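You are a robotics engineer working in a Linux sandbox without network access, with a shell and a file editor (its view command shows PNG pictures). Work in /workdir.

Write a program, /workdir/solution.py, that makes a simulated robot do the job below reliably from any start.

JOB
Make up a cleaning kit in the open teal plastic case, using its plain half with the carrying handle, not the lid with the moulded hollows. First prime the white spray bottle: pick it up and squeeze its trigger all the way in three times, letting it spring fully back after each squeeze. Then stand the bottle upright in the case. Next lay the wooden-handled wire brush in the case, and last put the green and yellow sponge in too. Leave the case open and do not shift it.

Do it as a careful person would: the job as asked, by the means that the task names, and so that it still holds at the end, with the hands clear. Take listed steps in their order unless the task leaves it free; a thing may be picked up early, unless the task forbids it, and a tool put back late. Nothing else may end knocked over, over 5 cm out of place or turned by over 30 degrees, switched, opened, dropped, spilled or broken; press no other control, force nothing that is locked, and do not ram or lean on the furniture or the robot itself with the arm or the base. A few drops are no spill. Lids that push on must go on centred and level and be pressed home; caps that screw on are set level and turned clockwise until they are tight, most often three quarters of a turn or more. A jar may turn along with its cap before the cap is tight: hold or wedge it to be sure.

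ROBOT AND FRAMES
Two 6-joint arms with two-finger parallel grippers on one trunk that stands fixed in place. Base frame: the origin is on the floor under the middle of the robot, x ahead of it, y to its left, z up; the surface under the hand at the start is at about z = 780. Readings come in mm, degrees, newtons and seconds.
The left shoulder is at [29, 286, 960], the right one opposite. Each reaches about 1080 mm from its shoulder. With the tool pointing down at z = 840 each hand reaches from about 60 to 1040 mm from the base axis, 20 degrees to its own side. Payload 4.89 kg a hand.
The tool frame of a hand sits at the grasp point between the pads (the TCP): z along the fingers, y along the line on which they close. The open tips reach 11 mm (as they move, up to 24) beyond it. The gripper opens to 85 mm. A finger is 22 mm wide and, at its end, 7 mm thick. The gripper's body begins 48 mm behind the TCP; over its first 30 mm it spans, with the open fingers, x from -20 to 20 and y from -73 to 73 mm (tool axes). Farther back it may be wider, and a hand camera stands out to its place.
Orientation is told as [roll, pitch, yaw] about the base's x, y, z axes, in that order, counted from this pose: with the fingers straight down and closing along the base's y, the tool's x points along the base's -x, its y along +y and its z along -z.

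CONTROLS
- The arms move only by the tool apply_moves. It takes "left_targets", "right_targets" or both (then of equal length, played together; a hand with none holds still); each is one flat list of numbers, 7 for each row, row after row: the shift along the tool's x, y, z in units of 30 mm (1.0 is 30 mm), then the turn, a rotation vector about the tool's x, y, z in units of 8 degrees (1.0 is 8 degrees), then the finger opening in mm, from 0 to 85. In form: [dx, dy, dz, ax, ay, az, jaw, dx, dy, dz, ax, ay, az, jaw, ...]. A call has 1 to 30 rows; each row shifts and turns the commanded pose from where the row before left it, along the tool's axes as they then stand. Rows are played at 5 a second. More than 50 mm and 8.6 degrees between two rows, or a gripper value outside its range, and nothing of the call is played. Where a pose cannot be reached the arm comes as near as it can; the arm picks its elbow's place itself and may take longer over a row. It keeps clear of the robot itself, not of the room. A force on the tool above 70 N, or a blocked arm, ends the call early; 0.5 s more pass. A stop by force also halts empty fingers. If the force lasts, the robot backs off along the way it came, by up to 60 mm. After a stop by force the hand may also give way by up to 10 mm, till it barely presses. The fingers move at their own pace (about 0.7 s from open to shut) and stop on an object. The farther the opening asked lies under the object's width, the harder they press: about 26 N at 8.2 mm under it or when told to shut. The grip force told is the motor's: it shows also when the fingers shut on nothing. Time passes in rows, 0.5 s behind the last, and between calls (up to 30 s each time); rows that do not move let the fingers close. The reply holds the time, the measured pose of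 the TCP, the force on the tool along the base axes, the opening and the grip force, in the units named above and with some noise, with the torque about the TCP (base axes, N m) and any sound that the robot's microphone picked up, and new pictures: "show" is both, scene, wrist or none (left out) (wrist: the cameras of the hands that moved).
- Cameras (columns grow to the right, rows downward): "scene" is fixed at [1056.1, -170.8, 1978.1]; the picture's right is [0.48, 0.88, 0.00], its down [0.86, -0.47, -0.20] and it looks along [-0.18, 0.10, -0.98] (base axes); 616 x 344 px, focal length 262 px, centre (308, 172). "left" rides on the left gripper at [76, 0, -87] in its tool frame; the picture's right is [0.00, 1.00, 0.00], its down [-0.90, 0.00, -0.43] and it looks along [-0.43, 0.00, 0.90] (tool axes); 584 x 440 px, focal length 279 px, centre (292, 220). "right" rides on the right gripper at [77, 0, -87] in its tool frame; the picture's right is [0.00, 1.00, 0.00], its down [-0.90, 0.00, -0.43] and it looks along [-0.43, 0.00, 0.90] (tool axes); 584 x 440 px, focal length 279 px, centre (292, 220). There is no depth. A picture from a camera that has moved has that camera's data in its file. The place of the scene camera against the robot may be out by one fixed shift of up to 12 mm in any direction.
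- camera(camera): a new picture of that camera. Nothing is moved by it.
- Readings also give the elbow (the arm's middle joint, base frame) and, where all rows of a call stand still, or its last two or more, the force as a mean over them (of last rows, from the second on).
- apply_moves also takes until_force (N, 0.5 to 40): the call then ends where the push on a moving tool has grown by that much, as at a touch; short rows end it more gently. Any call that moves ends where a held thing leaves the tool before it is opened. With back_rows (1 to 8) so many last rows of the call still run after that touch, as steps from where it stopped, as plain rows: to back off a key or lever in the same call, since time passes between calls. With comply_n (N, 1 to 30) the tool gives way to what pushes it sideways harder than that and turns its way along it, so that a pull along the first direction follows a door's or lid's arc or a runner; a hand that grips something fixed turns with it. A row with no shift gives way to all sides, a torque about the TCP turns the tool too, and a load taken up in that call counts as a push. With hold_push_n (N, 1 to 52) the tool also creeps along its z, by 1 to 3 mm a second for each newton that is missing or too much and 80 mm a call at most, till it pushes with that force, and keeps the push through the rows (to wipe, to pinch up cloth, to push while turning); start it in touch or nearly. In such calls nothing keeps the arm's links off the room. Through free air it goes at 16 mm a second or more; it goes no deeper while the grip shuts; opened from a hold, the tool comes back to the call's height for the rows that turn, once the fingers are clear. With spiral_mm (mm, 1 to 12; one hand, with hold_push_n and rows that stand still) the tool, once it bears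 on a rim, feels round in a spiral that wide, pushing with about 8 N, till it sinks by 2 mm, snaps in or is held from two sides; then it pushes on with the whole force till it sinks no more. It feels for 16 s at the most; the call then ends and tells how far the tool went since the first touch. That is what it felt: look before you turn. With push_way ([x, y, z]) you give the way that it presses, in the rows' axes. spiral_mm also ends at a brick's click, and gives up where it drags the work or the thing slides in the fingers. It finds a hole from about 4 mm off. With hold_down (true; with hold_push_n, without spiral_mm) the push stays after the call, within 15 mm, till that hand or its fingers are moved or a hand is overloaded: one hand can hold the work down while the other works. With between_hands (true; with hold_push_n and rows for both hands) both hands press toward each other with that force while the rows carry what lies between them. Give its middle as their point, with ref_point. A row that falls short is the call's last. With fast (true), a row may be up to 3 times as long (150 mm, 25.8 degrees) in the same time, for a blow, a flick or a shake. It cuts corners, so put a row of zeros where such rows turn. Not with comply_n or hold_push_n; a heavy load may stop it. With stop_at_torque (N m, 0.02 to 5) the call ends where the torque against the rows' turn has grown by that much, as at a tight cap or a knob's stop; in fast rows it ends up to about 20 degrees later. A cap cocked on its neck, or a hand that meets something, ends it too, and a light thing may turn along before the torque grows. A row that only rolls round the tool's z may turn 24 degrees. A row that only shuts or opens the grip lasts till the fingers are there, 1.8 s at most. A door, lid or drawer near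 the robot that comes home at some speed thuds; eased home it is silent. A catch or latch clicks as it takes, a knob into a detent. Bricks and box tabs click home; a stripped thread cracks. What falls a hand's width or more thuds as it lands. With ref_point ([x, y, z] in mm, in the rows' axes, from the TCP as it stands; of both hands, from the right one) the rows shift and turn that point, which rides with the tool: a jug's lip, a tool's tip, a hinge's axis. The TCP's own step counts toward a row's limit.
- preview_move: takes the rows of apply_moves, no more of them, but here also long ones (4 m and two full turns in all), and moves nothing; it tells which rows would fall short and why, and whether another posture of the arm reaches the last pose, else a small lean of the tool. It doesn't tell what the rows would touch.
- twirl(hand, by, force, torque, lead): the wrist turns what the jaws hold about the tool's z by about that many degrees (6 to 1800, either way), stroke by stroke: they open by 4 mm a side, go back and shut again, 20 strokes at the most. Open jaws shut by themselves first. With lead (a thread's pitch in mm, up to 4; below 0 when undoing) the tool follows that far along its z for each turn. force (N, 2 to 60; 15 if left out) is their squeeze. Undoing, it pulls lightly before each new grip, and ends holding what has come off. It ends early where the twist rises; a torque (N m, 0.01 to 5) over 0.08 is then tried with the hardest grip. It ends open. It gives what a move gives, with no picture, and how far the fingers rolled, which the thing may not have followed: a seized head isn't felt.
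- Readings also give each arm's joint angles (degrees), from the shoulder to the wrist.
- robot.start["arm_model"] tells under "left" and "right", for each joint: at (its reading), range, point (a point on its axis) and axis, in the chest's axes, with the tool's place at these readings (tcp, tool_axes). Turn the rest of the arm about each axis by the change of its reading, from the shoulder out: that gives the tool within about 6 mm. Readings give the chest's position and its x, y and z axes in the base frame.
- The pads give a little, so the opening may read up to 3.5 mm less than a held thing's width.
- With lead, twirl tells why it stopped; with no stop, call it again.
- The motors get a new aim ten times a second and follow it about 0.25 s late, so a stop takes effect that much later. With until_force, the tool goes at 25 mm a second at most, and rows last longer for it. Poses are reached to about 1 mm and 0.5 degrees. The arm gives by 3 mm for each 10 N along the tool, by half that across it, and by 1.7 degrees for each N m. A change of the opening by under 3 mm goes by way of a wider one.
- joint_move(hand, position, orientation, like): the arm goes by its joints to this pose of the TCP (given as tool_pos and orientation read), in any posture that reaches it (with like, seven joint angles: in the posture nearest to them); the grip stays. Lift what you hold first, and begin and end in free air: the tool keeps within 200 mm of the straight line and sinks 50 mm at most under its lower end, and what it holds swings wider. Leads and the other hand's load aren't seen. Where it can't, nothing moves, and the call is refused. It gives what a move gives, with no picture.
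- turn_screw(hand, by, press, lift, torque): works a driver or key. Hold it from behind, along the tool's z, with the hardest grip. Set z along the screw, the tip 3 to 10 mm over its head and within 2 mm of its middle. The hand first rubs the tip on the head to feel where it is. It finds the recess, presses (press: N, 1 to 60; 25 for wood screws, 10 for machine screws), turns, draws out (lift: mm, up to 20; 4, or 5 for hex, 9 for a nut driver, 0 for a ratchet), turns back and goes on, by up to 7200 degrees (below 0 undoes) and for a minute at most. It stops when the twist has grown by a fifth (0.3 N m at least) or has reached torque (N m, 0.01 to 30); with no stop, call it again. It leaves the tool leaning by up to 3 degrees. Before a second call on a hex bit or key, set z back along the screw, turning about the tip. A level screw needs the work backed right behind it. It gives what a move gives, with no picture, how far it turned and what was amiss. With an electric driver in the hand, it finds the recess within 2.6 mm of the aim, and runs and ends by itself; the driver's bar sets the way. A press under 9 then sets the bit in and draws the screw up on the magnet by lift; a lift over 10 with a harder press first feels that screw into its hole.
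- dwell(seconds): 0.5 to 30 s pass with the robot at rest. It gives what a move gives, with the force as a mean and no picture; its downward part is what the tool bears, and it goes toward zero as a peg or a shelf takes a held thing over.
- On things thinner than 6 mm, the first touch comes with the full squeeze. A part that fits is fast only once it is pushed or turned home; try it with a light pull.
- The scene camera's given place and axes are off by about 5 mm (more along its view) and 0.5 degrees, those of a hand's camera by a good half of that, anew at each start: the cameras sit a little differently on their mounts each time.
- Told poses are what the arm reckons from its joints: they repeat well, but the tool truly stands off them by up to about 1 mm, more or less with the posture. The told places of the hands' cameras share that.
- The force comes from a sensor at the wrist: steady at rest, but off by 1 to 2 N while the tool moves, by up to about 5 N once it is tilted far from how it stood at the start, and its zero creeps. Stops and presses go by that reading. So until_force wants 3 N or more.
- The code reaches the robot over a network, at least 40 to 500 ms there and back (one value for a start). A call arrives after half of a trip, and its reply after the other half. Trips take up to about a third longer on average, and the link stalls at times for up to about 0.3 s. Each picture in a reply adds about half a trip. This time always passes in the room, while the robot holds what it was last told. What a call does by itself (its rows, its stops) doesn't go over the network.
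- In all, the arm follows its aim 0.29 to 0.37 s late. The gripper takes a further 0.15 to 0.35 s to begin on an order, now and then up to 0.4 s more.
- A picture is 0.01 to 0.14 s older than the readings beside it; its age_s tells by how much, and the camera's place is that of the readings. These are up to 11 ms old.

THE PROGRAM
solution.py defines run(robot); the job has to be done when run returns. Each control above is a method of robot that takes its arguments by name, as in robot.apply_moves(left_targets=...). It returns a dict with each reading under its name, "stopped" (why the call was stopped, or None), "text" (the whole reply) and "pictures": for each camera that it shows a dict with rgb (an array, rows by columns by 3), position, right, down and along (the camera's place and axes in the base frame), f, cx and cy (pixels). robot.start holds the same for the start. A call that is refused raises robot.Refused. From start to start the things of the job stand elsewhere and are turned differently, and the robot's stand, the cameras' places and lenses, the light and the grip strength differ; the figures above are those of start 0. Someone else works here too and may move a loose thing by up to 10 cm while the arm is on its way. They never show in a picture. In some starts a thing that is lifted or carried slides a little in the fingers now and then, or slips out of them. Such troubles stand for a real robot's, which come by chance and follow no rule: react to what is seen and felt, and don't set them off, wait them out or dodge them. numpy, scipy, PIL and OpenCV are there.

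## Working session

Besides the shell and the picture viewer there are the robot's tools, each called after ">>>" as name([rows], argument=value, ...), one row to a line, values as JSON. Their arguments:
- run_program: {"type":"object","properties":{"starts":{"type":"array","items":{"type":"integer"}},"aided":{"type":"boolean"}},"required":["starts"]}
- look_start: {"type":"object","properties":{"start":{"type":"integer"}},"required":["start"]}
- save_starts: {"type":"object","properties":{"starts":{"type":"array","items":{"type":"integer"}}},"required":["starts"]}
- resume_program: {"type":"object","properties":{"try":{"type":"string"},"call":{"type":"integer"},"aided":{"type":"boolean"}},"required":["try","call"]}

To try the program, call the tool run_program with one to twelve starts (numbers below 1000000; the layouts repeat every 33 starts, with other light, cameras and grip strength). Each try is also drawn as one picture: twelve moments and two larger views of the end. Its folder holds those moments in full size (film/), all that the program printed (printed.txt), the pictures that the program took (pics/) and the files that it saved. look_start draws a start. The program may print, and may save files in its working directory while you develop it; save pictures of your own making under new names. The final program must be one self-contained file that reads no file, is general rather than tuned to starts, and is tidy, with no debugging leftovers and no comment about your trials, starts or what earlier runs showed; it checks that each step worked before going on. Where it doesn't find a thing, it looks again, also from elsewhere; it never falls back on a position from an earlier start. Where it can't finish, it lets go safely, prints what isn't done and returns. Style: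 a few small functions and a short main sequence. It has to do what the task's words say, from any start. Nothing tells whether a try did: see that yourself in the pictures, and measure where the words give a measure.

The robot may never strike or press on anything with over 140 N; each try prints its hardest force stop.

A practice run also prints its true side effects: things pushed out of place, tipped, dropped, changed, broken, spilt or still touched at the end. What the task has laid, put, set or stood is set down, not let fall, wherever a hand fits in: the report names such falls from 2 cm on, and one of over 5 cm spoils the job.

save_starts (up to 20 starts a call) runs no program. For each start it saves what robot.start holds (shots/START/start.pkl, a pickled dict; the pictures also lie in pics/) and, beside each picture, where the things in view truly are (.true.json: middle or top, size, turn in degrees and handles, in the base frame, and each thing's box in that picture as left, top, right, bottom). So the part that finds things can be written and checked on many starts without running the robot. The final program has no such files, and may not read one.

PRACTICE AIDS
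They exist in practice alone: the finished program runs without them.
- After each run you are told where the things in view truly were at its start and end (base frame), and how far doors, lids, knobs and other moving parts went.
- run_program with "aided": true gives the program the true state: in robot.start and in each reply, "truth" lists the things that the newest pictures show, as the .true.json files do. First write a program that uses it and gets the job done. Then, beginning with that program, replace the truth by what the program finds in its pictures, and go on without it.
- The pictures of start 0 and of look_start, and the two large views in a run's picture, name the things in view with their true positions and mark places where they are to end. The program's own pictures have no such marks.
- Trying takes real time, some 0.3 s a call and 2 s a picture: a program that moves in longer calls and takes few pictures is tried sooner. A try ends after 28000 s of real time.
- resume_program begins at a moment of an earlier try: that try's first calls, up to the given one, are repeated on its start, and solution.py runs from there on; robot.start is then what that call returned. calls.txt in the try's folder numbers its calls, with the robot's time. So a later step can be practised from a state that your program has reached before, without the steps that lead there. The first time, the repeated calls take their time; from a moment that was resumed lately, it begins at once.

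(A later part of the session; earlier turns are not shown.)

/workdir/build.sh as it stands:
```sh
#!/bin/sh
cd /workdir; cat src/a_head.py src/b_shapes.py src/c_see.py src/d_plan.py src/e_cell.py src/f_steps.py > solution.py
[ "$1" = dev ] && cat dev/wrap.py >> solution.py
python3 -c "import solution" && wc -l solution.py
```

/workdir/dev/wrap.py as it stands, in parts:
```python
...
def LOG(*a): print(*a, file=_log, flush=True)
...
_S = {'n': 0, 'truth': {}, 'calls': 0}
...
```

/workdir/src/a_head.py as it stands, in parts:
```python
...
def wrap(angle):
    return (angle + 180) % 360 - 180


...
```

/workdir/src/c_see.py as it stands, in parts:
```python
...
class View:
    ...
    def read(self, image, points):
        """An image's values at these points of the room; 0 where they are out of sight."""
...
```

```bash
cd /workdir; cat src/e_cell.py; cat dev/wrap.py
```

```text
# ---------------------------------------------------------------- the robot

# Pairs of hand poses, left and right, from which the bench is seen.
LOOKOUTS = [((560, 220, 1300, -5, 12), (620, -260, 1300, 5, 12)),
            ((690, 170, 1270, -25, 25), (700, -380, 1270, 25, 20)),
            ((450, 330, 1270, 15, 5), (520, -150, 1300, 30, 5))]


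class Trouble(Exception):
    """A step did not work out; the message says what was noticed."""


def route(waypoints, pace=1.0):
    """Tool frames, one for each row, along straight legs that start and end gently."""
    poses = [waypoints[0]]
    for start, end in zip(waypoints, waypoints[1:]):
        size = max(np.linalg.norm((end - start)[:3]) / 42, np.linalg.norm((end - start)[3:]) / 6.5)
        poses += list(start + eased(int(np.ceil(1.5 * size / pace)))[1:, None] * (end - start))
    return tool(poses)


def arcs(start, goal, centre):
    """Spots that lead round a point by either side, each with the share of the hand's turn made by then."""
    first, last = heading(start[:2] - centre), heading(goal[:2] - centre)
    for sweep, radius, early in product((last - first) % 360 - np.array([0, 360]), (140, 180, 230), (0, .5)):
        spots = centre + radius * frame(yaw=first + sweep * np.array([.3, .55, .8]))[:, :2, 0]
        yield spots, np.array([[early], [early + .5], [1]])


def detours(start, goal, things):
    """Lists of waypoints from one hand pose to another: straight, with a step, over the top, or round about."""
    yield [start, goal]
    for share in (.2, .35, .5, .65):
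        step = start + share * (goal - start)
        yield [start, *(np.r_[step[:2], z, step[3:]] for z in (start[2], max(start[2], goal[2]))), goal]
    rounds = [([spot], .5) for spot in grid((550, 700, 850, 950), (-550, -300, -150, 0, 150, 300, 550))]
    if "bottle" in things:
        rounds += arcs(start, goal, things["bottle"][:2, 3])
    for height in max(start[2], goal[2], BENCH + 100) + np.array([0, 25, 50, 90, 150, 230, 320]):
        ends = [np.r_[pose[:2], height, pose[3:]] for pose in (start, goal)]
        yield [start, *ends, goal]
        for (spots, shares), before, after in product(rounds, ([], ends[:1]), ([], ends[1:])):
            stops = np.c_[spots, [height] * len(spots), np.atleast_2d(start[3:] + shares * (goal - start)[3:])]
            yield [start, *before, *stops, *after, goal]


def expense(way):
    """The length of a way; its high parts count for more, since a load would fall farther from there."""
    way = np.array(way)
    height = (way[1:, 2] + way[:-1, 2]) / 2 - way[:, 2].min()
    return np.linalg.norm(np.diff(way, axis=0), axis=1) @ (1 + height / 500)


def jiggled(way):
    """The way with one of its stops moved a little; a simple way gets one more stop for this."""
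    way, stop = np.array(way), CHANCE.integers(1, max(len(way) - 1, 2))
    if len(way) < 5:
        way = np.insert(way, stop + 1 if len(way) > 2 else 1, way[stop], axis=0)
    way[stop] += CHANCE.normal(0, (25, 25, 15, 10, 2))
    return way


class Cell:
    """The robot and what it knows of its surroundings."""

    def __init__(self, robot):
        self.robot, self.readings = robot, dict(robot.start)
        pictures = robot.start["pictures"]
        self.wood = {camera: View(picture).wood for camera, picture in pictures.items()}
        self.camera_error = {hand: camera_error(pictures[hand], self.pose(hand)) for hand in SIDE}
        self.jaw = {hand: 85.0 for hand in SIDE}
        self.things = {}        # name: pose, of what stands on the bench or in the case
        self.loads = {}         # hand: (name, hold), of what is held
        self.failed_holds = {name: [] for name in ORDER}
        self.looks = dict(LOOKS)
        self.overview = []      # the views of the last survey
        self.lookouts = cycle(LOOKOUTS)
        self.packed, self.dropped, self.squeezes = set(), set(), 0

    def pose(self, hand):
        return frame(self.readings[f"{hand}_tool_pos"], *self.readings[f"{hand}_orientation"][::-1]) * [-1, 1, -1, 1]

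    def width(self, hand):
        return self.readings[f"{hand}_grip_width"]

    def load_pose(self, hand):
        return self.pose(hand) @ np.linalg.inv(self.loads[hand][1])

    def arm(self, hand):
        return arm_balls(hand, self.pose(hand), self.width(hand))[0]

    def look(self, camera):
        """A new view, in which the robot's own arms count as unseen."""
        picture = dict(self.robot.camera(camera=camera)["pictures"][camera])
        if camera in SIDE:
            picture["position"] = picture["position"] - self.pose(camera)[:3, :3] @ self.camera_error[camera]
        view = View(picture, self.wood[camera], .06)
        self.wood[camera] = view.wood
        for hand in SIDE:
            view.hide(self.arm(hand))
        return view

    def play(self, hand, poses, jaws, **options):
        """Send the hand through these tool frames. Tells whether it got to the last of them."""
        jaws = np.broadcast_to(jaws, len(poses))
        self.jaw[hand] = jaws[-1]
        for first in range(0, len(poses), 30):
            part = poses[first:first + 30]
            steps = np.linalg.inv([self.pose(hand), *part[:-1]]) @ part
            turns = Rotation.from_matrix(steps[:, :3, :3]).as_rotvec(degrees=True)
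            rows = np.c_[steps[:, :3, 3] / 30, turns / 8, jaws[first:first + 30]].ravel().tolist()
            reply = self.robot.apply_moves(**{f"{hand}_targets": rows}, **options)
            self.readings.update(reply)
            self.check_loads()
            missed = np.abs(self.pose(hand) - part[-1])
            if reply["stopped"] or missed[:3, 3].max() > 10 or missed[:3, :3].max() > .06:
                return False
        return True

    def check_loads(self):
        """Notice a thing that has left the fingers, and reckon with it below them."""
        for hand, (name, _) in list(self.loads.items()):
            if self.readings[f"{hand}_grasp_force"] < 1.5:
                self.readings.update(self.robot.dwell(seconds=1))
            if self.readings[f"{hand}_grasp_force"] < 1.5:
                self.things[name] = levelled(self.load_pose(hand), BENCH)
                self.dropped.add(name)
                del self.loads[hand]
                raise Trouble(f"the {name} is no longer between the fingers")

    def grip(self, hand, jaw):
        for _ in range(2):
            if self.play(hand, self.pose(hand)[None], jaw):
                return

    def follow(self, hand, poses, jaw=None):
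        if not self.play(hand, poses, self.jaw[hand] if jaw is None else jaw):
            raise Trouble(f"the {hand} arm did not get where it was sent ({self.readings['stopped']})")

    def line(self, hand, goal, pace):
        return route(hand_pose_of(hand, np.array([self.pose(hand), goal])), pace)

    def go(self, hand, goal):
        self.follow(hand, self.line(hand, goal, .7))

    def feel(self, hand, goal, slack):
        """Move slowly towards a tool frame till something is touched; tell how far short that is.

        A touch more than `slack` before the goal counts only when it is felt twice."""
        short = np.inf
        while True:
            arrived = self.play(hand, self.line(hand, goal, .25), self.jaw[hand], until_force=4)
            before, short = short, np.linalg.norm((goal - self.pose(hand))[:3, 3])
            if arrived or short < slack or before - short < 4:
                return short

    def way_room(self, hand, poses, jaw):
        """The least margin of the arm and its load along a way."""
        other, things = OTHER[hand], dict(self.things)
        if other in self.loads:
            things[self.loads[other][0]] = self.load_pose(other)
        balls, margin = arm_balls(hand, poses, jaw)
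        if hand in self.loads:
            name, hold = self.loads[hand]
            load = moved_balls(poses @ np.linalg.inv(hold), thing_balls(name))
            margin = np.minimum(margin, (load[..., 2] - load[..., 3]).min(-1) - BENCH)
            balls = np.concatenate([balls, load], 1)
        balls, mate = balls.reshape(-1, 4), self.arm(other)
        apart = cdist(balls[:, :3], mate[:, :3]) - balls[:, 3:] - mate[:, 3]
        return min(margin.min(), clearance(balls, things), apart.min())

    def find_way(self, hand, start, goal, jaw):
        """Waypoints of a short way between two hand poses that keeps clear of everything."""
        enough = min(self.way_room(hand, tool([start, goal]), jaw), 14) - 1
        best, most = None, -np.inf
        for way in chain(sorted(detours(start, goal, self.things), key=expense), (jiggled(best) for _ in range(500))):
            glance = tool(np.vstack([np.linspace(*leg, 3) for leg in zip(way, way[1:])]))
            if self.way_room(hand, glance, jaw) > most:
                margin = self.way_room(hand, route(way, .6), jaw)
                if margin > most:
                    best, most = way, margin
            if most >= enough:
                break
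        if most < min(enough, 0):
            raise Trouble(f"no clear way for the {hand} arm")
        return best

    def travel(self, hand, goal, jaw=None):
        """Move to a tool frame. Fingers that are to open do so only there."""
        jaw = jaw or self.jaw[hand]
        width = self.width(hand) if hand in self.loads else min(self.width(hand), jaw)
        way = self.find_way(hand, *hand_pose_of(hand, np.array([self.pose(hand), goal])), width)
        self.follow(hand, route(way, .7 if hand in self.loads else 1), min(jaw, self.jaw[hand]))
        if jaw > self.jaw[hand]:
            self.grip(hand, jaw)

    def park(self, hand):
        self.travel(hand, tool((430, 480 * SIDE[hand], 1200, 0, 0)), 85)

    def withdraw(self, hand):
        """Draw the empty hand out upwards or backwards, whichever has more room."""
        here = self.pose(hand)
        ways = [self.line(hand, goal, .5) for goal in (shifted(here, up=HOVER), shifted(here, back=HOVER))]
        way = max(ways, key=lambda way: sum(self.way_room(hand, pose[None], self.width(hand)) for pose in way))
        self.play(hand, way, self.jaw[hand])




# ======== dev only
import pickle, time, sys
sys.path.insert(0, '/workdir/dev')
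_log = open('log.txt', 'w')
def LOG(*a): print(*a, file=_log, flush=True)
def _unit(az): return np.array([np.cos(np.radians(az)), np.sin(np.radians(az)), 0])
def _tposes(things):
    T={t['name']:t for t in things or []};o={}
    if 'spray bottle' in T:
        t=T['spray bottle'];a=t['yaw']+180;o['bottle']=frame(np.array(t['centre'])-3.5*_unit(a)-[0,0,135],a),t.get('tilt')
    if 'wire brush' in T:
        t=T['wire brush'];o['brush']=frame(np.array(t['centre'])-[0,0,20],t['yaw']),t.get('tilt')
    if 'sponge' in T:
        t=T['sponge'];c=np.array(t['corners']);e=c[0]-c[1]+c[3]-c[2];f=c[1]-c[2]+c[0]-c[3]
        if np.hypot(*f[:2])>np.hypot(*e[:2]):e=f
        o['sponge']=frame(np.array(t['centre'])-[0,0,16],heading(e)),t.get('tilt')
    if 'tool case' in T:
        t=T['tool case'];o['case']=frame(np.array(t['centre'])+151*_unit(t['yaw']+90)-[0,0,36],t['yaw']),t.get('tilt')
    return o
_S = {'n': 0, 'truth': {}, 'calls': 0}
def _err(name, P):
    if name not in _S['truth']: return ''
    T, tilt = _S['truth'][name];c = frame([0,0,{'bottle':135,'brush':20,'sponge':16}.get(name,0)])
    E = np.linalg.inv(T @ c) @ P @ c; y = heading(E[:3, 0])
    if name == 'sponge': y = wrap(2*y)/2
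    return f'ERR {E[:3,3].round(1)} yaw {y:.1f} pitch {-np.degrees(np.arcsin(P[2,0])):.1f} truetilt {tilt}'
class _Robot:
    def __init__(s, r): s.r, s.start, s.Refused = r, r.start, r.Refused
    def camera(s, camera):
        r = s.r.camera(camera=camera); _S['calls'] += 1; _S['truth'] = {**_S['truth'], **_tposes(r.get('truth'))}; _S['raw'] = r.get('truth')
        _S['pic'] = r['pictures'][camera]
        for t in r.get('truth') or []:
            if t['name'] in ('spray bottle','wire brush','sponge','tool case'):
                c = np.array(t['centre'], float); o = _S.setdefault('last', {}).get(t['name'])
                if o is not None and np.abs(c-o).max() > 12: LOG('  TRUTH', t['name'], o, '->', c, 'yaw', t.get('yaw'), 'tilt', t.get('tilt'))
                _S['last'][t['name']] = c
        return r
    def apply_moves(s, **k):
        if _S.get('sq'): k['show'] = 'wrist'
        r = s.r.apply_moves(**k); _S['calls'] += 1
        if _S.get('sq'):
            LOG('  TRIG', [{a: b for a, b in t.items() if a in ('centre', 'turned_to', 'angle', 'at', 'value', 'tilt', 'joint')} or t for t in r.get('truth') or [] if 'spray' in t['name']], 'rF', r['right_contact_force'], 'rg', r['right_grasp_force'])
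        pass; _S['truth'] = {}; h = 'left' if 'left_targets' in k else 'right'
        P = frame(r[h+'_tool_pos'], *r[h+'_orientation'][::-1]) * [-1, 1, -1, 1]
        snd = [l for l in r['text'].split('\n') if 'heard' in l]
        LOG(f"   #{_S['calls']} t{r['time']} {h[0]} n{len(k[h+'_targets'])//7}{'g' if 'until_force' in k else ''} {hand_pose_of(h,P).round(0).astype(int).tolist()} F{r[h+'_contact_force']} w{r['left_grip_width']}/{r['right_grip_width']} g{r[h+'_grasp_force']}", r['stopped'] or '', *snd)
        return r
    def dwell(s, **k):
        r = s.r.dwell(**k); _S['calls'] += 1; LOG(f"   #{_S['calls']} dwell w{r['left_grip_width']}/{r['right_grip_width']}", r['stopped'] or ''); return r
    def __getattr__(s, n): return getattr(s.r, n)
_look = Cell.look
def _look2(self, camera):
    v = _look(self, camera); _S['n'] += 1
    pickle.dump({'pic': {**_S['pic'], 'position': v.position}, 'truth': _S['raw'], 'cam': camera, 'open': v.open, 'wood': v.wood, 'things': dict(self.things), 'loads': {h: (l[0], self.load_pose(h)) for h, l in self.loads.items()}, 'tools': {h: self.pose(h) for h in SIDE}}, open(f"snap_{_S['n']:03d}_{camera}.pkl", 'wb'))
    LOG(f"   #{_S['calls']} snap {_S['n']} {camera}")
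    return v
Cell.look = _look2
_refine = refine
def refine(parts, pose, views, *a, **k):
    r = _refine(parts, pose, views, *a, **k)
    if k.get('steps') != (12, 6, 3):
        name = [n for n in LOOKS if LOOKS[n] is parts]+[f'{n}~{k}' for n in TOPPLED for k,p in enumerate(TOPPLED[n]) if p is parts]; name = name[0] if name else 'bottle'
        D = np.linalg.inv(pose) @ r[0]
        LOG(f'  fit {name} q{r[1]/max(r[2],1):.2f} a{r[2]:.0f} at {r[0][:3,3].round(0)} {heading(r[0][:3,0]):.0f} moved {D[:3,3].round(1)} {heading(D[:3,0]):.1f}', _err(name, r[0]))
    return r
def _trace(f):
    def g(*a, **k):
        t = time.process_time()
        LOG(f.__name__, *[x for x in a if isinstance(x, (str, int, np.integer))])
        try: r = f(*a, **k)
        except Trouble as e: LOG('TROUBLE in', f.__name__, e); raise
        if f.__name__ == 'plan_berths': LOG(f'  margin {r[1].max(initial=-99):.1f} cpu {time.process_time()-t:.1f}')
        return r
    return g
for _n in 'survey take_hold set_down bring_round fetch squeeze prime stow plan_berths let_go put_aside stand_up'.split():
    if _n in globals(): globals()[_n] = _trace(globals()[_n])
_sq = squeeze
def squeeze(cell):
    _S['sq'] = True
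    try: _sq(cell)
    finally: _S['sq'] = False
_run = run
def run(robot):
    import os
    r = _Robot(robot)
    if robot.start.get('time', 0) > 1 or os.path.exists('/workdir/dev/preset.py'):
        exec(open('/workdir/dev/preset.py').read(), globals()); preset(r)
    _run(r)
```

```bash
cd /workdir; cat src/f_steps.py
```

```text
# ---------------------------------------------------------------- finding things

def over_floor(cell, name, pose):
    """Whether a thing at this pose is within the walls of the case's plain half, seen from above."""
    middle = thing_balls(name)[:, :3].mean(0)
    x, y, _ = apply(np.linalg.inv(cell.things["case"]) @ pose, [middle])[0] - FLOOR
    return abs(x) < 150 and abs(y) < 105


def search_fallen(cell, name, spots):
    """The best fit of a thing that has fallen: it may lie any way up, or lean on something."""
    spots = spots[np.linalg.norm(spots - cell.things[name][:3, 3], axis=1) < 400]
    spots = np.vstack([spots + [0, 0, up] for up in (0, 35, 70)])
    fit = best_fit(search(parts, cell.overview, spots) for parts in [LOOKS[name], *TOPPLED[name]])
    if fit.pose is None:
        return fit
    leaning = refine(fit.parts, fit.pose, cell.overview, LEANING)
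    ground = BENCH + FLOOR[2] * over_floor(cell, name, leaning.pose)
    level = refine(fit.parts, levelled(leaning.pose, ground), cell.overview)
    return level if level.evidence > .8 * leaning.evidence else leaning


def find(cell, name):
    """Look for a thing all over the bench. Tells whether it shows."""
    spacing = 10 if name in ORDER else 25
    spots = grid(np.arange(350, 1250, spacing), np.arange(-700, 700, spacing), [BENCH])
    fit = search_fallen(cell, name, spots) if name in cell.dropped else search(LOOKS[name], cell.overview, spots)
    if not convincing(fit, 150, .15):
        return False
    cell.things[name] = refine(fit.parts, fit.pose, cell.overview, steps=(2, 1)).pose
    cell.looks[name] = fit.parts
    return True


def measure(cell, name, view):
    """Correct a thing's pose from close by."""
    fit = refine(cell.looks[name], cell.things[name], [view])
    if not convincing(fit) or np.abs(apply(fit.pose - cell.things[name], thing_balls(name)[:, :3])).max() > 30:
        raise Trouble(f"the {name} is not where it was expected")
    cell.things[name] = fit.pose


def inspect_case(cell):
    """Look down into the case with the empty right hand, and see that what was packed is still there."""
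    middle = apply(cell.things["case"], [FLOOR])[0]
    bearing = heading(middle - shoulder("right"))
    away = frame(yaw=bearing)[:2, 0]
    poses = tool([(*(middle[:2] - gap * away), 1170, bearing, gap / 10) for gap in range(80, 481, 40)])
    cell.travel("right", poses[np.argmax(room("right", poses, 85, cell.things) >= ROOMY)], 85)
    view = cell.look("right")
    measure(cell, "case", view)
    cell.overview.append(view.discount_floor())
    for name in sorted(cell.packed):
        fit = refine(cell.looks[name], cell.things[name], [view])
        if fit.evidence < -.2 * fit.area or not over_floor(cell, name, fit.pose):
            cell.packed.remove(name)
            cell.dropped.add(name)


def survey(cell):
    """Find all that is not yet packed, looking from other places for anything that does not show."""
    cell.overview, found = [], set()
    for _ in LOOKOUTS:
        lookout = dict(zip(SIDE, next(cell.lookouts)))
        for hand in sorted(SIDE, key=lambda hand: SIDE[hand] * cell.pose(hand)[1, 3]):      # the inner one first
            cell.travel(hand, tool(lookout[hand]), 85)
        cell.overview += [cell.look(camera).discount_floor() for camera in ("left", "right", "scene")]
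        if "case" not in found and find(cell, "case"):
            found.add("case")
            inspect_case(cell)
        if "case" in found:
            found |= {name for name in LOOKS if name not in found | cell.packed and find(cell, name)}
        missing = [name for name in ("case", *ORDER) if name not in found | cell.packed]
        if not missing:
            return
    raise Trouble(f"cannot see the {missing[0]}")


def free_places(cell, name, spots, yaws):
    """Those of these places for a thing where the bench is bare."""
    places = frame(np.insert(spots, 2, BENCH, axis=1)[:, None], yaws).reshape(-1, 4, 4)
    x0, x1, y0, y1 = SOLIDS[name][0][:4]
    ground = apply(places, grid(np.linspace(x0 - 25, x1 + 25, 11), np.linspace(y0 - 25, y1 + 25, 5), [0]))
    bare = (np.max([view.sample("wood", ground) for view in cell.overview], 0) > 0).mean(-1) > .85
    places = places[bare & (clearance(moved_balls(places, thing_balls(name)), without(cell.things, name)) >= ROOMY)]
    if not len(places):
        raise Trouble(f"no free place on the bench for the {name}")
    return places


# ---------------------------------------------------------------- handling things

def take_hold(cell, hand, name, hold, skew=0):
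    """Grip a thing after a last look at it. Closing the fingers turns a skewed one square."""
    jaws = JAWS[name]
    cell.park(OTHER[hand])
    cell.travel(hand, shifted(cell.things[name] @ frame(yaw=skew) @ hold, HOVER), jaws.take)
    measure(cell, name, cell.look(hand))
    grasp = cell.things[name] @ frame(yaw=skew) @ hold
    cell.go(hand, shifted(grasp, HOVER))
    if cell.feel(hand, grasp, 4) > 8:
        raise Trouble(f"the fingers met something on the way down to the {name}")
    cell.grip(hand, jaws.grip)
    if not jaws.least < cell.width(hand) < jaws.most or cell.readings[f"{hand}_grasp_force"] < 1.5:
        raise Trouble(f"the fingers did not close properly on the {name}")


def pick_up(cell, hand, name, hold, skew=0):
    take_hold(cell, hand, name, hold, skew)
    cell.loads[hand] = name, hold
    del cell.things[name]
    cell.go(hand, shifted(cell.pose(hand), LIFT))


def set_down(cell, hand, place):
    """Lower the load until it rests at this place, let go, and see that it stays."""
    name, hold = cell.loads[hand]
    goal, above = place @ hold, cell.pose(hand)[2, 3] - (place @ hold)[2, 3]
    cell.go(hand, shifted(goal, above))
    if cell.feel(hand, shifted(goal, -15), 22) > 55:
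        cell.things["obstacle"] = place
        cell.go(hand, shifted(goal, above))
        raise Trouble(f"the {name} met something on the way down")
    del cell.loads[hand]
    cell.things[name] = place
    cell.dropped.add(name)          # till it has been seen to stay
    cell.grip(hand, max(JAWS[name].release, cell.width(hand) + 12))
    cell.go(hand, shifted(goal, HOVER))
    measure(cell, name, cell.look(hand))
    cell.dropped.remove(name)


def rising(lying, swing, steps):
    """Poses of the fallen bottle as it is raised over its foot and swung round meanwhile."""
    share, slope = eased(steps), np.degrees(np.arcsin(lying[2, 0]))
    return levelled(lying, lying[2, 3]) @ frame((0, 0, 0), swing * share ** 2, -slope - (90 - slope) * share)


def stand_up(cell):
    """Take the fallen bottle by its collar and stand it on its foot."""
    name, others = "fallen bottle", without(cell.things, "bottle")

    def margin(plan):
        hand, hold, swing = plan
        bottles = rising(cell.things["bottle"], swing, 10)
        poses = bottles @ hold
        poses = np.array([shifted(poses[0], HOVER), *poses, shifted(poses[-1], back=HOVER)])
        return min(room(hand, poses, JAWS[name].take, others).min(),
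                   clearance(moved_balls(bottles[3:], thing_balls(name)), others).min()) - abs(swing) / 20

    hand, hold, swing = max(product(SIDE, GRASPS[name], range(-135, 136, 15)), key=margin)
    if margin((hand, hold, swing)) < 2 * LAST_RESORT:
        raise Trouble("neither hand can stand the fallen bottle up")
    cell.things[name], cell.looks[name] = cell.things.pop("bottle"), cell.looks["bottle"]
    try:
        take_hold(cell, hand, name, hold)
        cell.follow(hand, rising(cell.things[name], swing, 45) @ hold)
        cell.grip(hand, JAWS[name].release)
        cell.go(hand, shifted(cell.pose(hand), back=HOVER))
    finally:
        cell.things["bottle"] = rising(cell.things.pop(name), swing, 2)[-1] @ ON_ITS_SIDE[0]


def worth(margin):
    """Room is worth having up to a point, while a tight fit counts heavily against a plan."""
    return np.minimum(margin, 14) + 5 * np.minimum(margin - TIGHT, 0)


def bring_round(cell, name, holds, fitness, least):
    """Move a thing to a free place where the right hand gets it better, if that gives over `least` of room."""
    things, jaw, skews = cell.things, JAWS[name].take, np.array(SKEWS[name])
    places = free_places(cell, name, grid(range(520, 801, 40), range(-240, 201, 40)), np.arange(0, 360, 20))
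    onward = np.minimum(working_room("right", name, places, holds, things, jaw), fitness + 8).max(1)
    effort = np.linalg.norm((places - things[name])[:, :3], axis=1) @ [.5, 0, 0, .003]
    effort = effort[:, None] + awkwardness(GRASPS[name], cell.failed_holds[name])
    plans = []
    for hand in SIDE:
        taking = working_room(hand, name, things[name] @ frame(yaw=skews), GRASPS[name], things, jaw)
        ease = taking - np.abs(skews)[:, None] / 4
        putting = np.minimum(working_room(hand, name, places, GRASPS[name], things, jaw), onward[:, None])
        merit = worth(ease.max(0)) + worth(putting - 6) - effort
        place, hold = np.unravel_index(merit.argmax(), merit.shape)
        skew = ease[:, hold].argmax()
        margin = min(taking[skew, hold], putting[place, hold])
        plans.append((merit.max(), margin, hand, GRASPS[name][hold], skews[skew], places[place]))
    _, margin, hand, hold, skew, place = max(plans, key=lambda plan: plan[0])
    if margin > least:
        pick_up(cell, hand, name, hold, skew)
        cell.travel(hand, shifted(place @ hold, LIFT))
        set_down(cell, hand, place)


def unpacked(cell):
    return [name for name in ORDER if name not in cell.packed]


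def fetch(cell, name):
    """Get a thing into the right hand, held in a way that suits the case."""
    holds = GRASPS[name]
    if name == "bottle":        # leave the trigger free, and the wrist free to turn without meeting its camera
        holds = holds[(holds[:, 0, 2] > -.01) & (holds[:, 2, 0] > -.7)]
    places, fits = plan_berths(unpacked(cell), holds, cell.things)
    fitness = fits.max(0, initial=-99)

    def best_hold():
        taking = working_room("right", name, cell.things[name][None], holds, cell.things, JAWS[name].take)[0]
        turning = winding(cell.things[name] @ holds, places[:, None] @ holds)
        merit = (worth(np.minimum(fits, taking)) - turning).max(0, initial=-999)
        best = np.argmax(merit + (fitness + taking) / 20 - awkwardness(holds, cell.failed_holds[name]))
        return holds[best], min(fitness[best], taking[best])

    hold, margin = best_hold()
    if margin < min(fitness.max() - 2, 6):
        bring_round(cell, name, holds, fitness, max(margin + 2, LAST_RESORT))
        hold, margin = best_hold()
    if margin < LAST_RESORT:
        raise Trouble(f"no room to get the {name} into the case")
    pick_up(cell, "right", name, hold)


def stow(cell, name):
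    """Set the thing in the right hand down in the case, leaving room for those that follow."""
    hold = cell.loads["right"][1]
    places, margin = plan_berths(unpacked(cell), hold[None], cell.things)
    if margin.max(initial=-99) < LAST_RESORT:
        raise Trouble(f"no room in the case for the {name} as it is held")
    place = places[(worth(margin[:, 0]) - winding(cell.pose("right"), places @ hold)).argmax()]
    cell.travel("right", shifted(place @ hold, HOVER))
    set_down(cell, "right", place)
    cell.packed.add(name)


# ---------------------------------------------------------------- priming

def pinch_frame(ahead, back=0):
    """The left hand's frame in the bottle's, with the collar and the trigger between its pads."""
    return shifted(tool((ahead, 0, 205, -90, 85)), back=back)


def priming_place(cell):
    """A place just above the bench where both hands get at the bottle and the nozzle points away."""
    hold = cell.loads["right"][1]
    places = free_places(cell, "bottle", grid(range(500, 861, 30), range(-240, 241, 30)), np.arange(-40, 71, 10))
    places = np.concatenate([shifted(places, LIFT + up) for up in (0, 60, 120)])
    margins = [room("left", places @ pinch_frame(16, back), 85, cell.things) for back in (0, 60, 120)]
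    margin = np.min([room("right", places @ hold, 30, cell.things), *margins], 0)
    effort = np.linalg.norm(places[:, :3, 3] - [650, -60, BENCH], axis=1) / 50 + places[:, 2, 3] / 10
    effort += np.abs(heading(places[:, :3, 0]) - 20) / 17 + winding(cell.pose("right"), places @ hold)
    return places[(worth(margin - 4) - effort).argmax()]


def straighten(cell, place):
    """See with the left camera how the bottle has slid or swung between the pads, and make up for it."""
    fit = refine(NECK_AND_TRIGGER, cell.load_pose("right"), [cell.look("left")], BETWEEN_PADS, (8, 4, 2, 1, .5))
    hold = np.linalg.inv(fit.pose) @ cell.pose("right")
    if not convincing(fit):
        raise Trouble("the bottle does not sit in the hand as expected")
    cell.loads["right"] = "bottle", hold
    if hold[2, 3] > 270:
        raise Trouble("the bottle has slid down to the fingertips")
    cell.go("right", place @ hold)


def squeeze(cell):
    """Pinch the trigger home against the collar, keeping the rear pad still, and let it spring back."""
    bottle = cell.load_pose("right")
    stroke = np.array([bottle @ pinch_frame(ahead, back) for ahead, back in ((15, 7), (13, 8), (11, 9), (9.5, 10))])
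    cell.follow("left", stroke[[0, 0, 1, 1, 2, 2, 3, 3, 3, 3]], [63, 63, 59, 59, 55, 55, 50, 50, 35, 35])
    cell.grip("left", 35)
    went_home = 44 < cell.width("left") < 56
    cell.squeezes += went_home
    cell.follow("left", stroke[[3, 2, 2, 1, 1, 0, 0, 0]], [55, 55, 59, 59, 63, 63, 76, 76])
    cell.grip("left", 85)
    if not went_home:
        raise Trouble("the trigger did not go all the way in")


def prime(cell):
    place = priming_place(cell)
    cell.travel("right", place @ cell.loads["right"][1])
    cell.travel("left", place @ pinch_frame(16, 120), 85)
    straighten(cell, place)
    while cell.squeezes < 3:
        if cell.feel("left", cell.load_pose("right") @ pinch_frame(16, 6), 0) > 4:
            raise Trouble("the left hand met something on its way to the trigger")
        squeeze(cell)
        cell.go("left", place @ pinch_frame(16, 120))
        straighten(cell, place)
    cell.park("left")


# ---------------------------------------------------------------- the job

def put_aside(cell, hand):
    """Set the load down right below the hand or, failing that, at the nearest free place."""
    name, hold = cell.loads[hand]
    cell.failed_holds[name].append(hold)
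    here = cell.load_pose(hand)
    place = levelled(here, BENCH + FLOOR[2] * over_floor(cell, name, here))
    if min(clearance(moved_balls(place, thing_balls(name)), cell.things),
           room(hand, (place @ hold)[None], JAWS[name].release, cell.things)[0]) < LAST_RESORT:
        places = free_places(cell, name, grid(range(480, 901, 30), range(-300, 301, 30)), heading(here[:3, :1].T))
        margin = working_room(hand, name, places, hold[None], cell.things, JAWS[name].release)[:, 0]
        place = places[(worth(margin) - np.linalg.norm((places - here)[:, :3, 3], axis=1) / 30).argmax()]
        cell.park(OTHER[hand])
        cell.travel(hand, shifted(place @ hold, LIFT))
    set_down(cell, hand, place)


def let_go(cell):
    """Draw the empty hands clear of the things and set down what is still held."""
    for hand in SIDE:
        if hand not in cell.loads and cell.pose(hand)[2, 3] < BENCH + 380:
            cell.grip(hand, min(cell.width(hand) + 20, 85))
            cell.withdraw(hand)
    for hand in list(cell.loads):
        put_aside(cell, hand)
    cell.things.pop("obstacle", None)


def pack(cell):
    """Do whatever is left of the job."""
    survey(cell)
    if cell.looks["bottle"] is not LOOKS["bottle"]:
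        stand_up(cell)
        survey(cell)
    for name in unpacked(cell):
        fetch(cell, name)
        if name == "bottle" and cell.squeezes < 3:
            prime(cell)
        stow(cell, name)
    inspect_case(cell)
    if unpacked(cell):
        raise Trouble(f"the {unpacked(cell)[0]} is no longer where it was put")
    cell.park("right")


def run(robot):
    cell = Cell(robot)
    for attempt in range(12):
        try:
            if attempt:
                let_go(cell)
            pack(cell)
            print("The bottle is primed and the kit is packed.")
            return
        except (Trouble, robot.Refused) as trouble:
            print(f"Setback: {trouble}.")
    with suppress(Trouble, robot.Refused):
        let_go(cell)
    print(f"Not finished: {cell.squeezes} of 3 squeezes made; not packed: {', '.join(unpacked(cell)) or 'nothing'}.")
```

```bash
cd /workdir; python3 - <<'E'
import re
s=open('dev/wrap.py').read()
old=s[s.index("            LOG('  TRIG'"):s.index("        pass; _S['truth']")]
s=s.replace(old,"            LOG('  TRIG', [t for t in r.get('truth') or [] if 'spray' in t['name'] or 'trig' in t['name']], 'rF', r['right_contact_force'], 'rg', r['right_grasp_force'])\n            LOG('  TEXT', repr(r['text'][:400]), [k for k in r])\n")
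open('dev/wrap.py','w').write(s)
E
./build.sh dev; ls; ls tries/015* 2>/dev/null | head -20
```

```text
1147 solution.py
build.sh
dev
log.txt
pics
runs
shots
solution.py
src
start0
view
```

>>> run_program(starts=[134,135], aided=true)

```text
start 134: the program ran to its end; ended at 577 s after 188 calls; force stops 0; side effects: none; picture: runs/016_start134/film.png
truly, at the start (base frame, mm): spray bottle middle [982.0, 163.0, 915.0], turned -111.0 degrees; spray bottle trigger middle [995.0, 197.0, 1005.0], turned to -0.0 degrees (shut 0.0, open 20.0); teal tool case top [937.0, -314.0, 788.0], turned -166.0 degrees; wire brush middle [651.0, 441.0, 800.0], turned 30.0 degrees; sponge middle [693.0, 170.0, 796.0]; tool case middle [927.0, -281.0, 816.0], turned -163.0 degrees; tester test key middle [814.0, 322.0, 852.0], slid to -0.0 (shut 0.0, open 2.0); tester run key middle [880.0, 255.0, 852.0], slid to -0.0 (shut 0.0, open 2.0); steel surface plate middle [382.0, 71.0, 786.0], turned -45.0 degrees
truly, at the end (base frame, mm): spray bottle middle [1029.0, -333.0, 923.0], turned -164.0 degrees; spray bottle trigger middle [1064.0, -322.0, 1013.0], turned to -0.0 degrees (shut 0.0, open 20.0); teal tool case top [937.0, -314.0, 788.0], turned -166.0 degrees; wire brush middle [936.0, -271.0, 808.0], turned 24.0 degrees; sponge middle [921.0, -359.0, 804.0]; tool case middle [927.0, -281.0, 816.0], turned -163.0 degrees
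truly, parts that move: spray bottle trigger turns from 0 (shut) to 20 (open) degrees: -0 at the start, -0 to 20 on the way, -0 at the end; tester test key slides from 0 (shut) to 2 (open) mm: -0 at the start, -0 to -0 on the way, -0 at the end; tester run key slides from 0 (shut) to 2 (open) mm: -0 at the start, -0 to -0 on the way, -0 at the end; tool case lid turns from 0 (shut) to 175 (open) degrees: 175 at the start, 175 to 175 on the way, 175 at the end; grinder collet turns from 0 (shut) to 360 (open) degrees: 0 at the start, 0 to 0 on the way, 0 at the end; grinder switch slides from 0 (shut) to 12 (open) mm: 0 at the start, 0 to 0 on the way, 0 at the end; outer tool case latch turns from 0 (shut) to 100 (open) degrees: 17 at the start, 17 to 17 on the way, 17 at the end; inner tool case latch turns from 0 (shut) to 100 (open) degrees: 17 at the start, 17 to 17 on the way, 17 at the end
Setback: the left arm did not get where it was sent (stopped in row 9 (left hand): the held thing left the tool; the commanded pose is now the measured one).
Setback: the left arm did not get where it was sent (stopped in row 9 (left hand): the held thing left the tool; the commanded pose is now the measured one).
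Setback: the left arm did not get where it was sent (stopped in row 9 (left hand): the held thing left the tool; the commanded pose is now the measured one).
The bottle is primed and the kit is packed.

start 135: the program ran to its end; ended at 249 s after 84 calls; force stops 0; side effects: none; picture: runs/016_start135/film.png
truly, at the start (base frame, mm): spray bottle middle [851.0, -14.0, 915.0], turned -137.0 degrees; spray bottle trigger middle [878.0, 11.0, 1005.0], turned to -0.0 degrees (shut 0.0, open 20.0); teal tool case top [904.0, -344.0, 788.0], turned 65.0 degrees; wire brush middle [707.0, -11.0, 800.0], turned 136.0 degrees; sponge middle [764.0, 99.0, 796.0]; tool case middle [936.0, -358.0, 816.0], turned 68.0 degrees; outer tool case latch middle [501.0, -318.0, 894.0], turned to 17.0 degrees (shut 0.0, open 100.0); tool case lid middle [687.0, -255.0, 816.0], turned to 175.0 degrees (shut 0.0, open 175.0); inner tool case latch middle [598.0, -81.0, 894.0], turned to 17.0 degrees (shut 0.0, open 100.0); steel surface plate middle [453.0, 0.0, 786.0], turned -45.0 degrees
truly, at the end (base frame, mm): spray bottle middle [872.0, -267.0, 923.0], turned -111.0 degrees; spray bottle trigger middle [885.0, -232.0, 1013.0], turned to -0.0 degrees (shut 0.0, open 20.0); teal tool case top [904.0, -344.0, 788.0], turned 65.0 degrees; wire brush middle [936.0, -354.0, 808.0], turned -111.0 degrees; sponge middle [840.0, -404.0, 804.0]; tool case middle [936.0, -358.0, 816.0], turned 68.0 degrees; outer tool case latch middle [501.0, -318.0, 894.0], turned to 17.0 degrees (shut 0.0, open 100.0)
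truly, parts that move: spray bottle trigger turns from 0 (shut) to 20 (open) degrees: -0 at the start, -0 to 20 on the way, -0 at the end; outer tool case latch turns from 0 (shut) to 100 (open) degrees: 17 at the start, 17 to 17 on the way, 17 at the end; tool case lid turns from 0 (shut) to 175 (open) degrees: 175 at the start, 175 to 175 on the way, 175 at the end; inner tool case latch turns from 0 (shut) to 100 (open) degrees: 17 at the start, 17 to 17 on the way, 17 at the end; tester run key slides from 0 (shut) to 2 (open) mm: -0 at the start, -0 to -0 on the way, -0 at the end; tester test key slides from 0 (shut) to 2 (open) mm: -0 at the start, -0 to -0 on the way, -0 at the end
The bottle is primed and the kit is packed.
```

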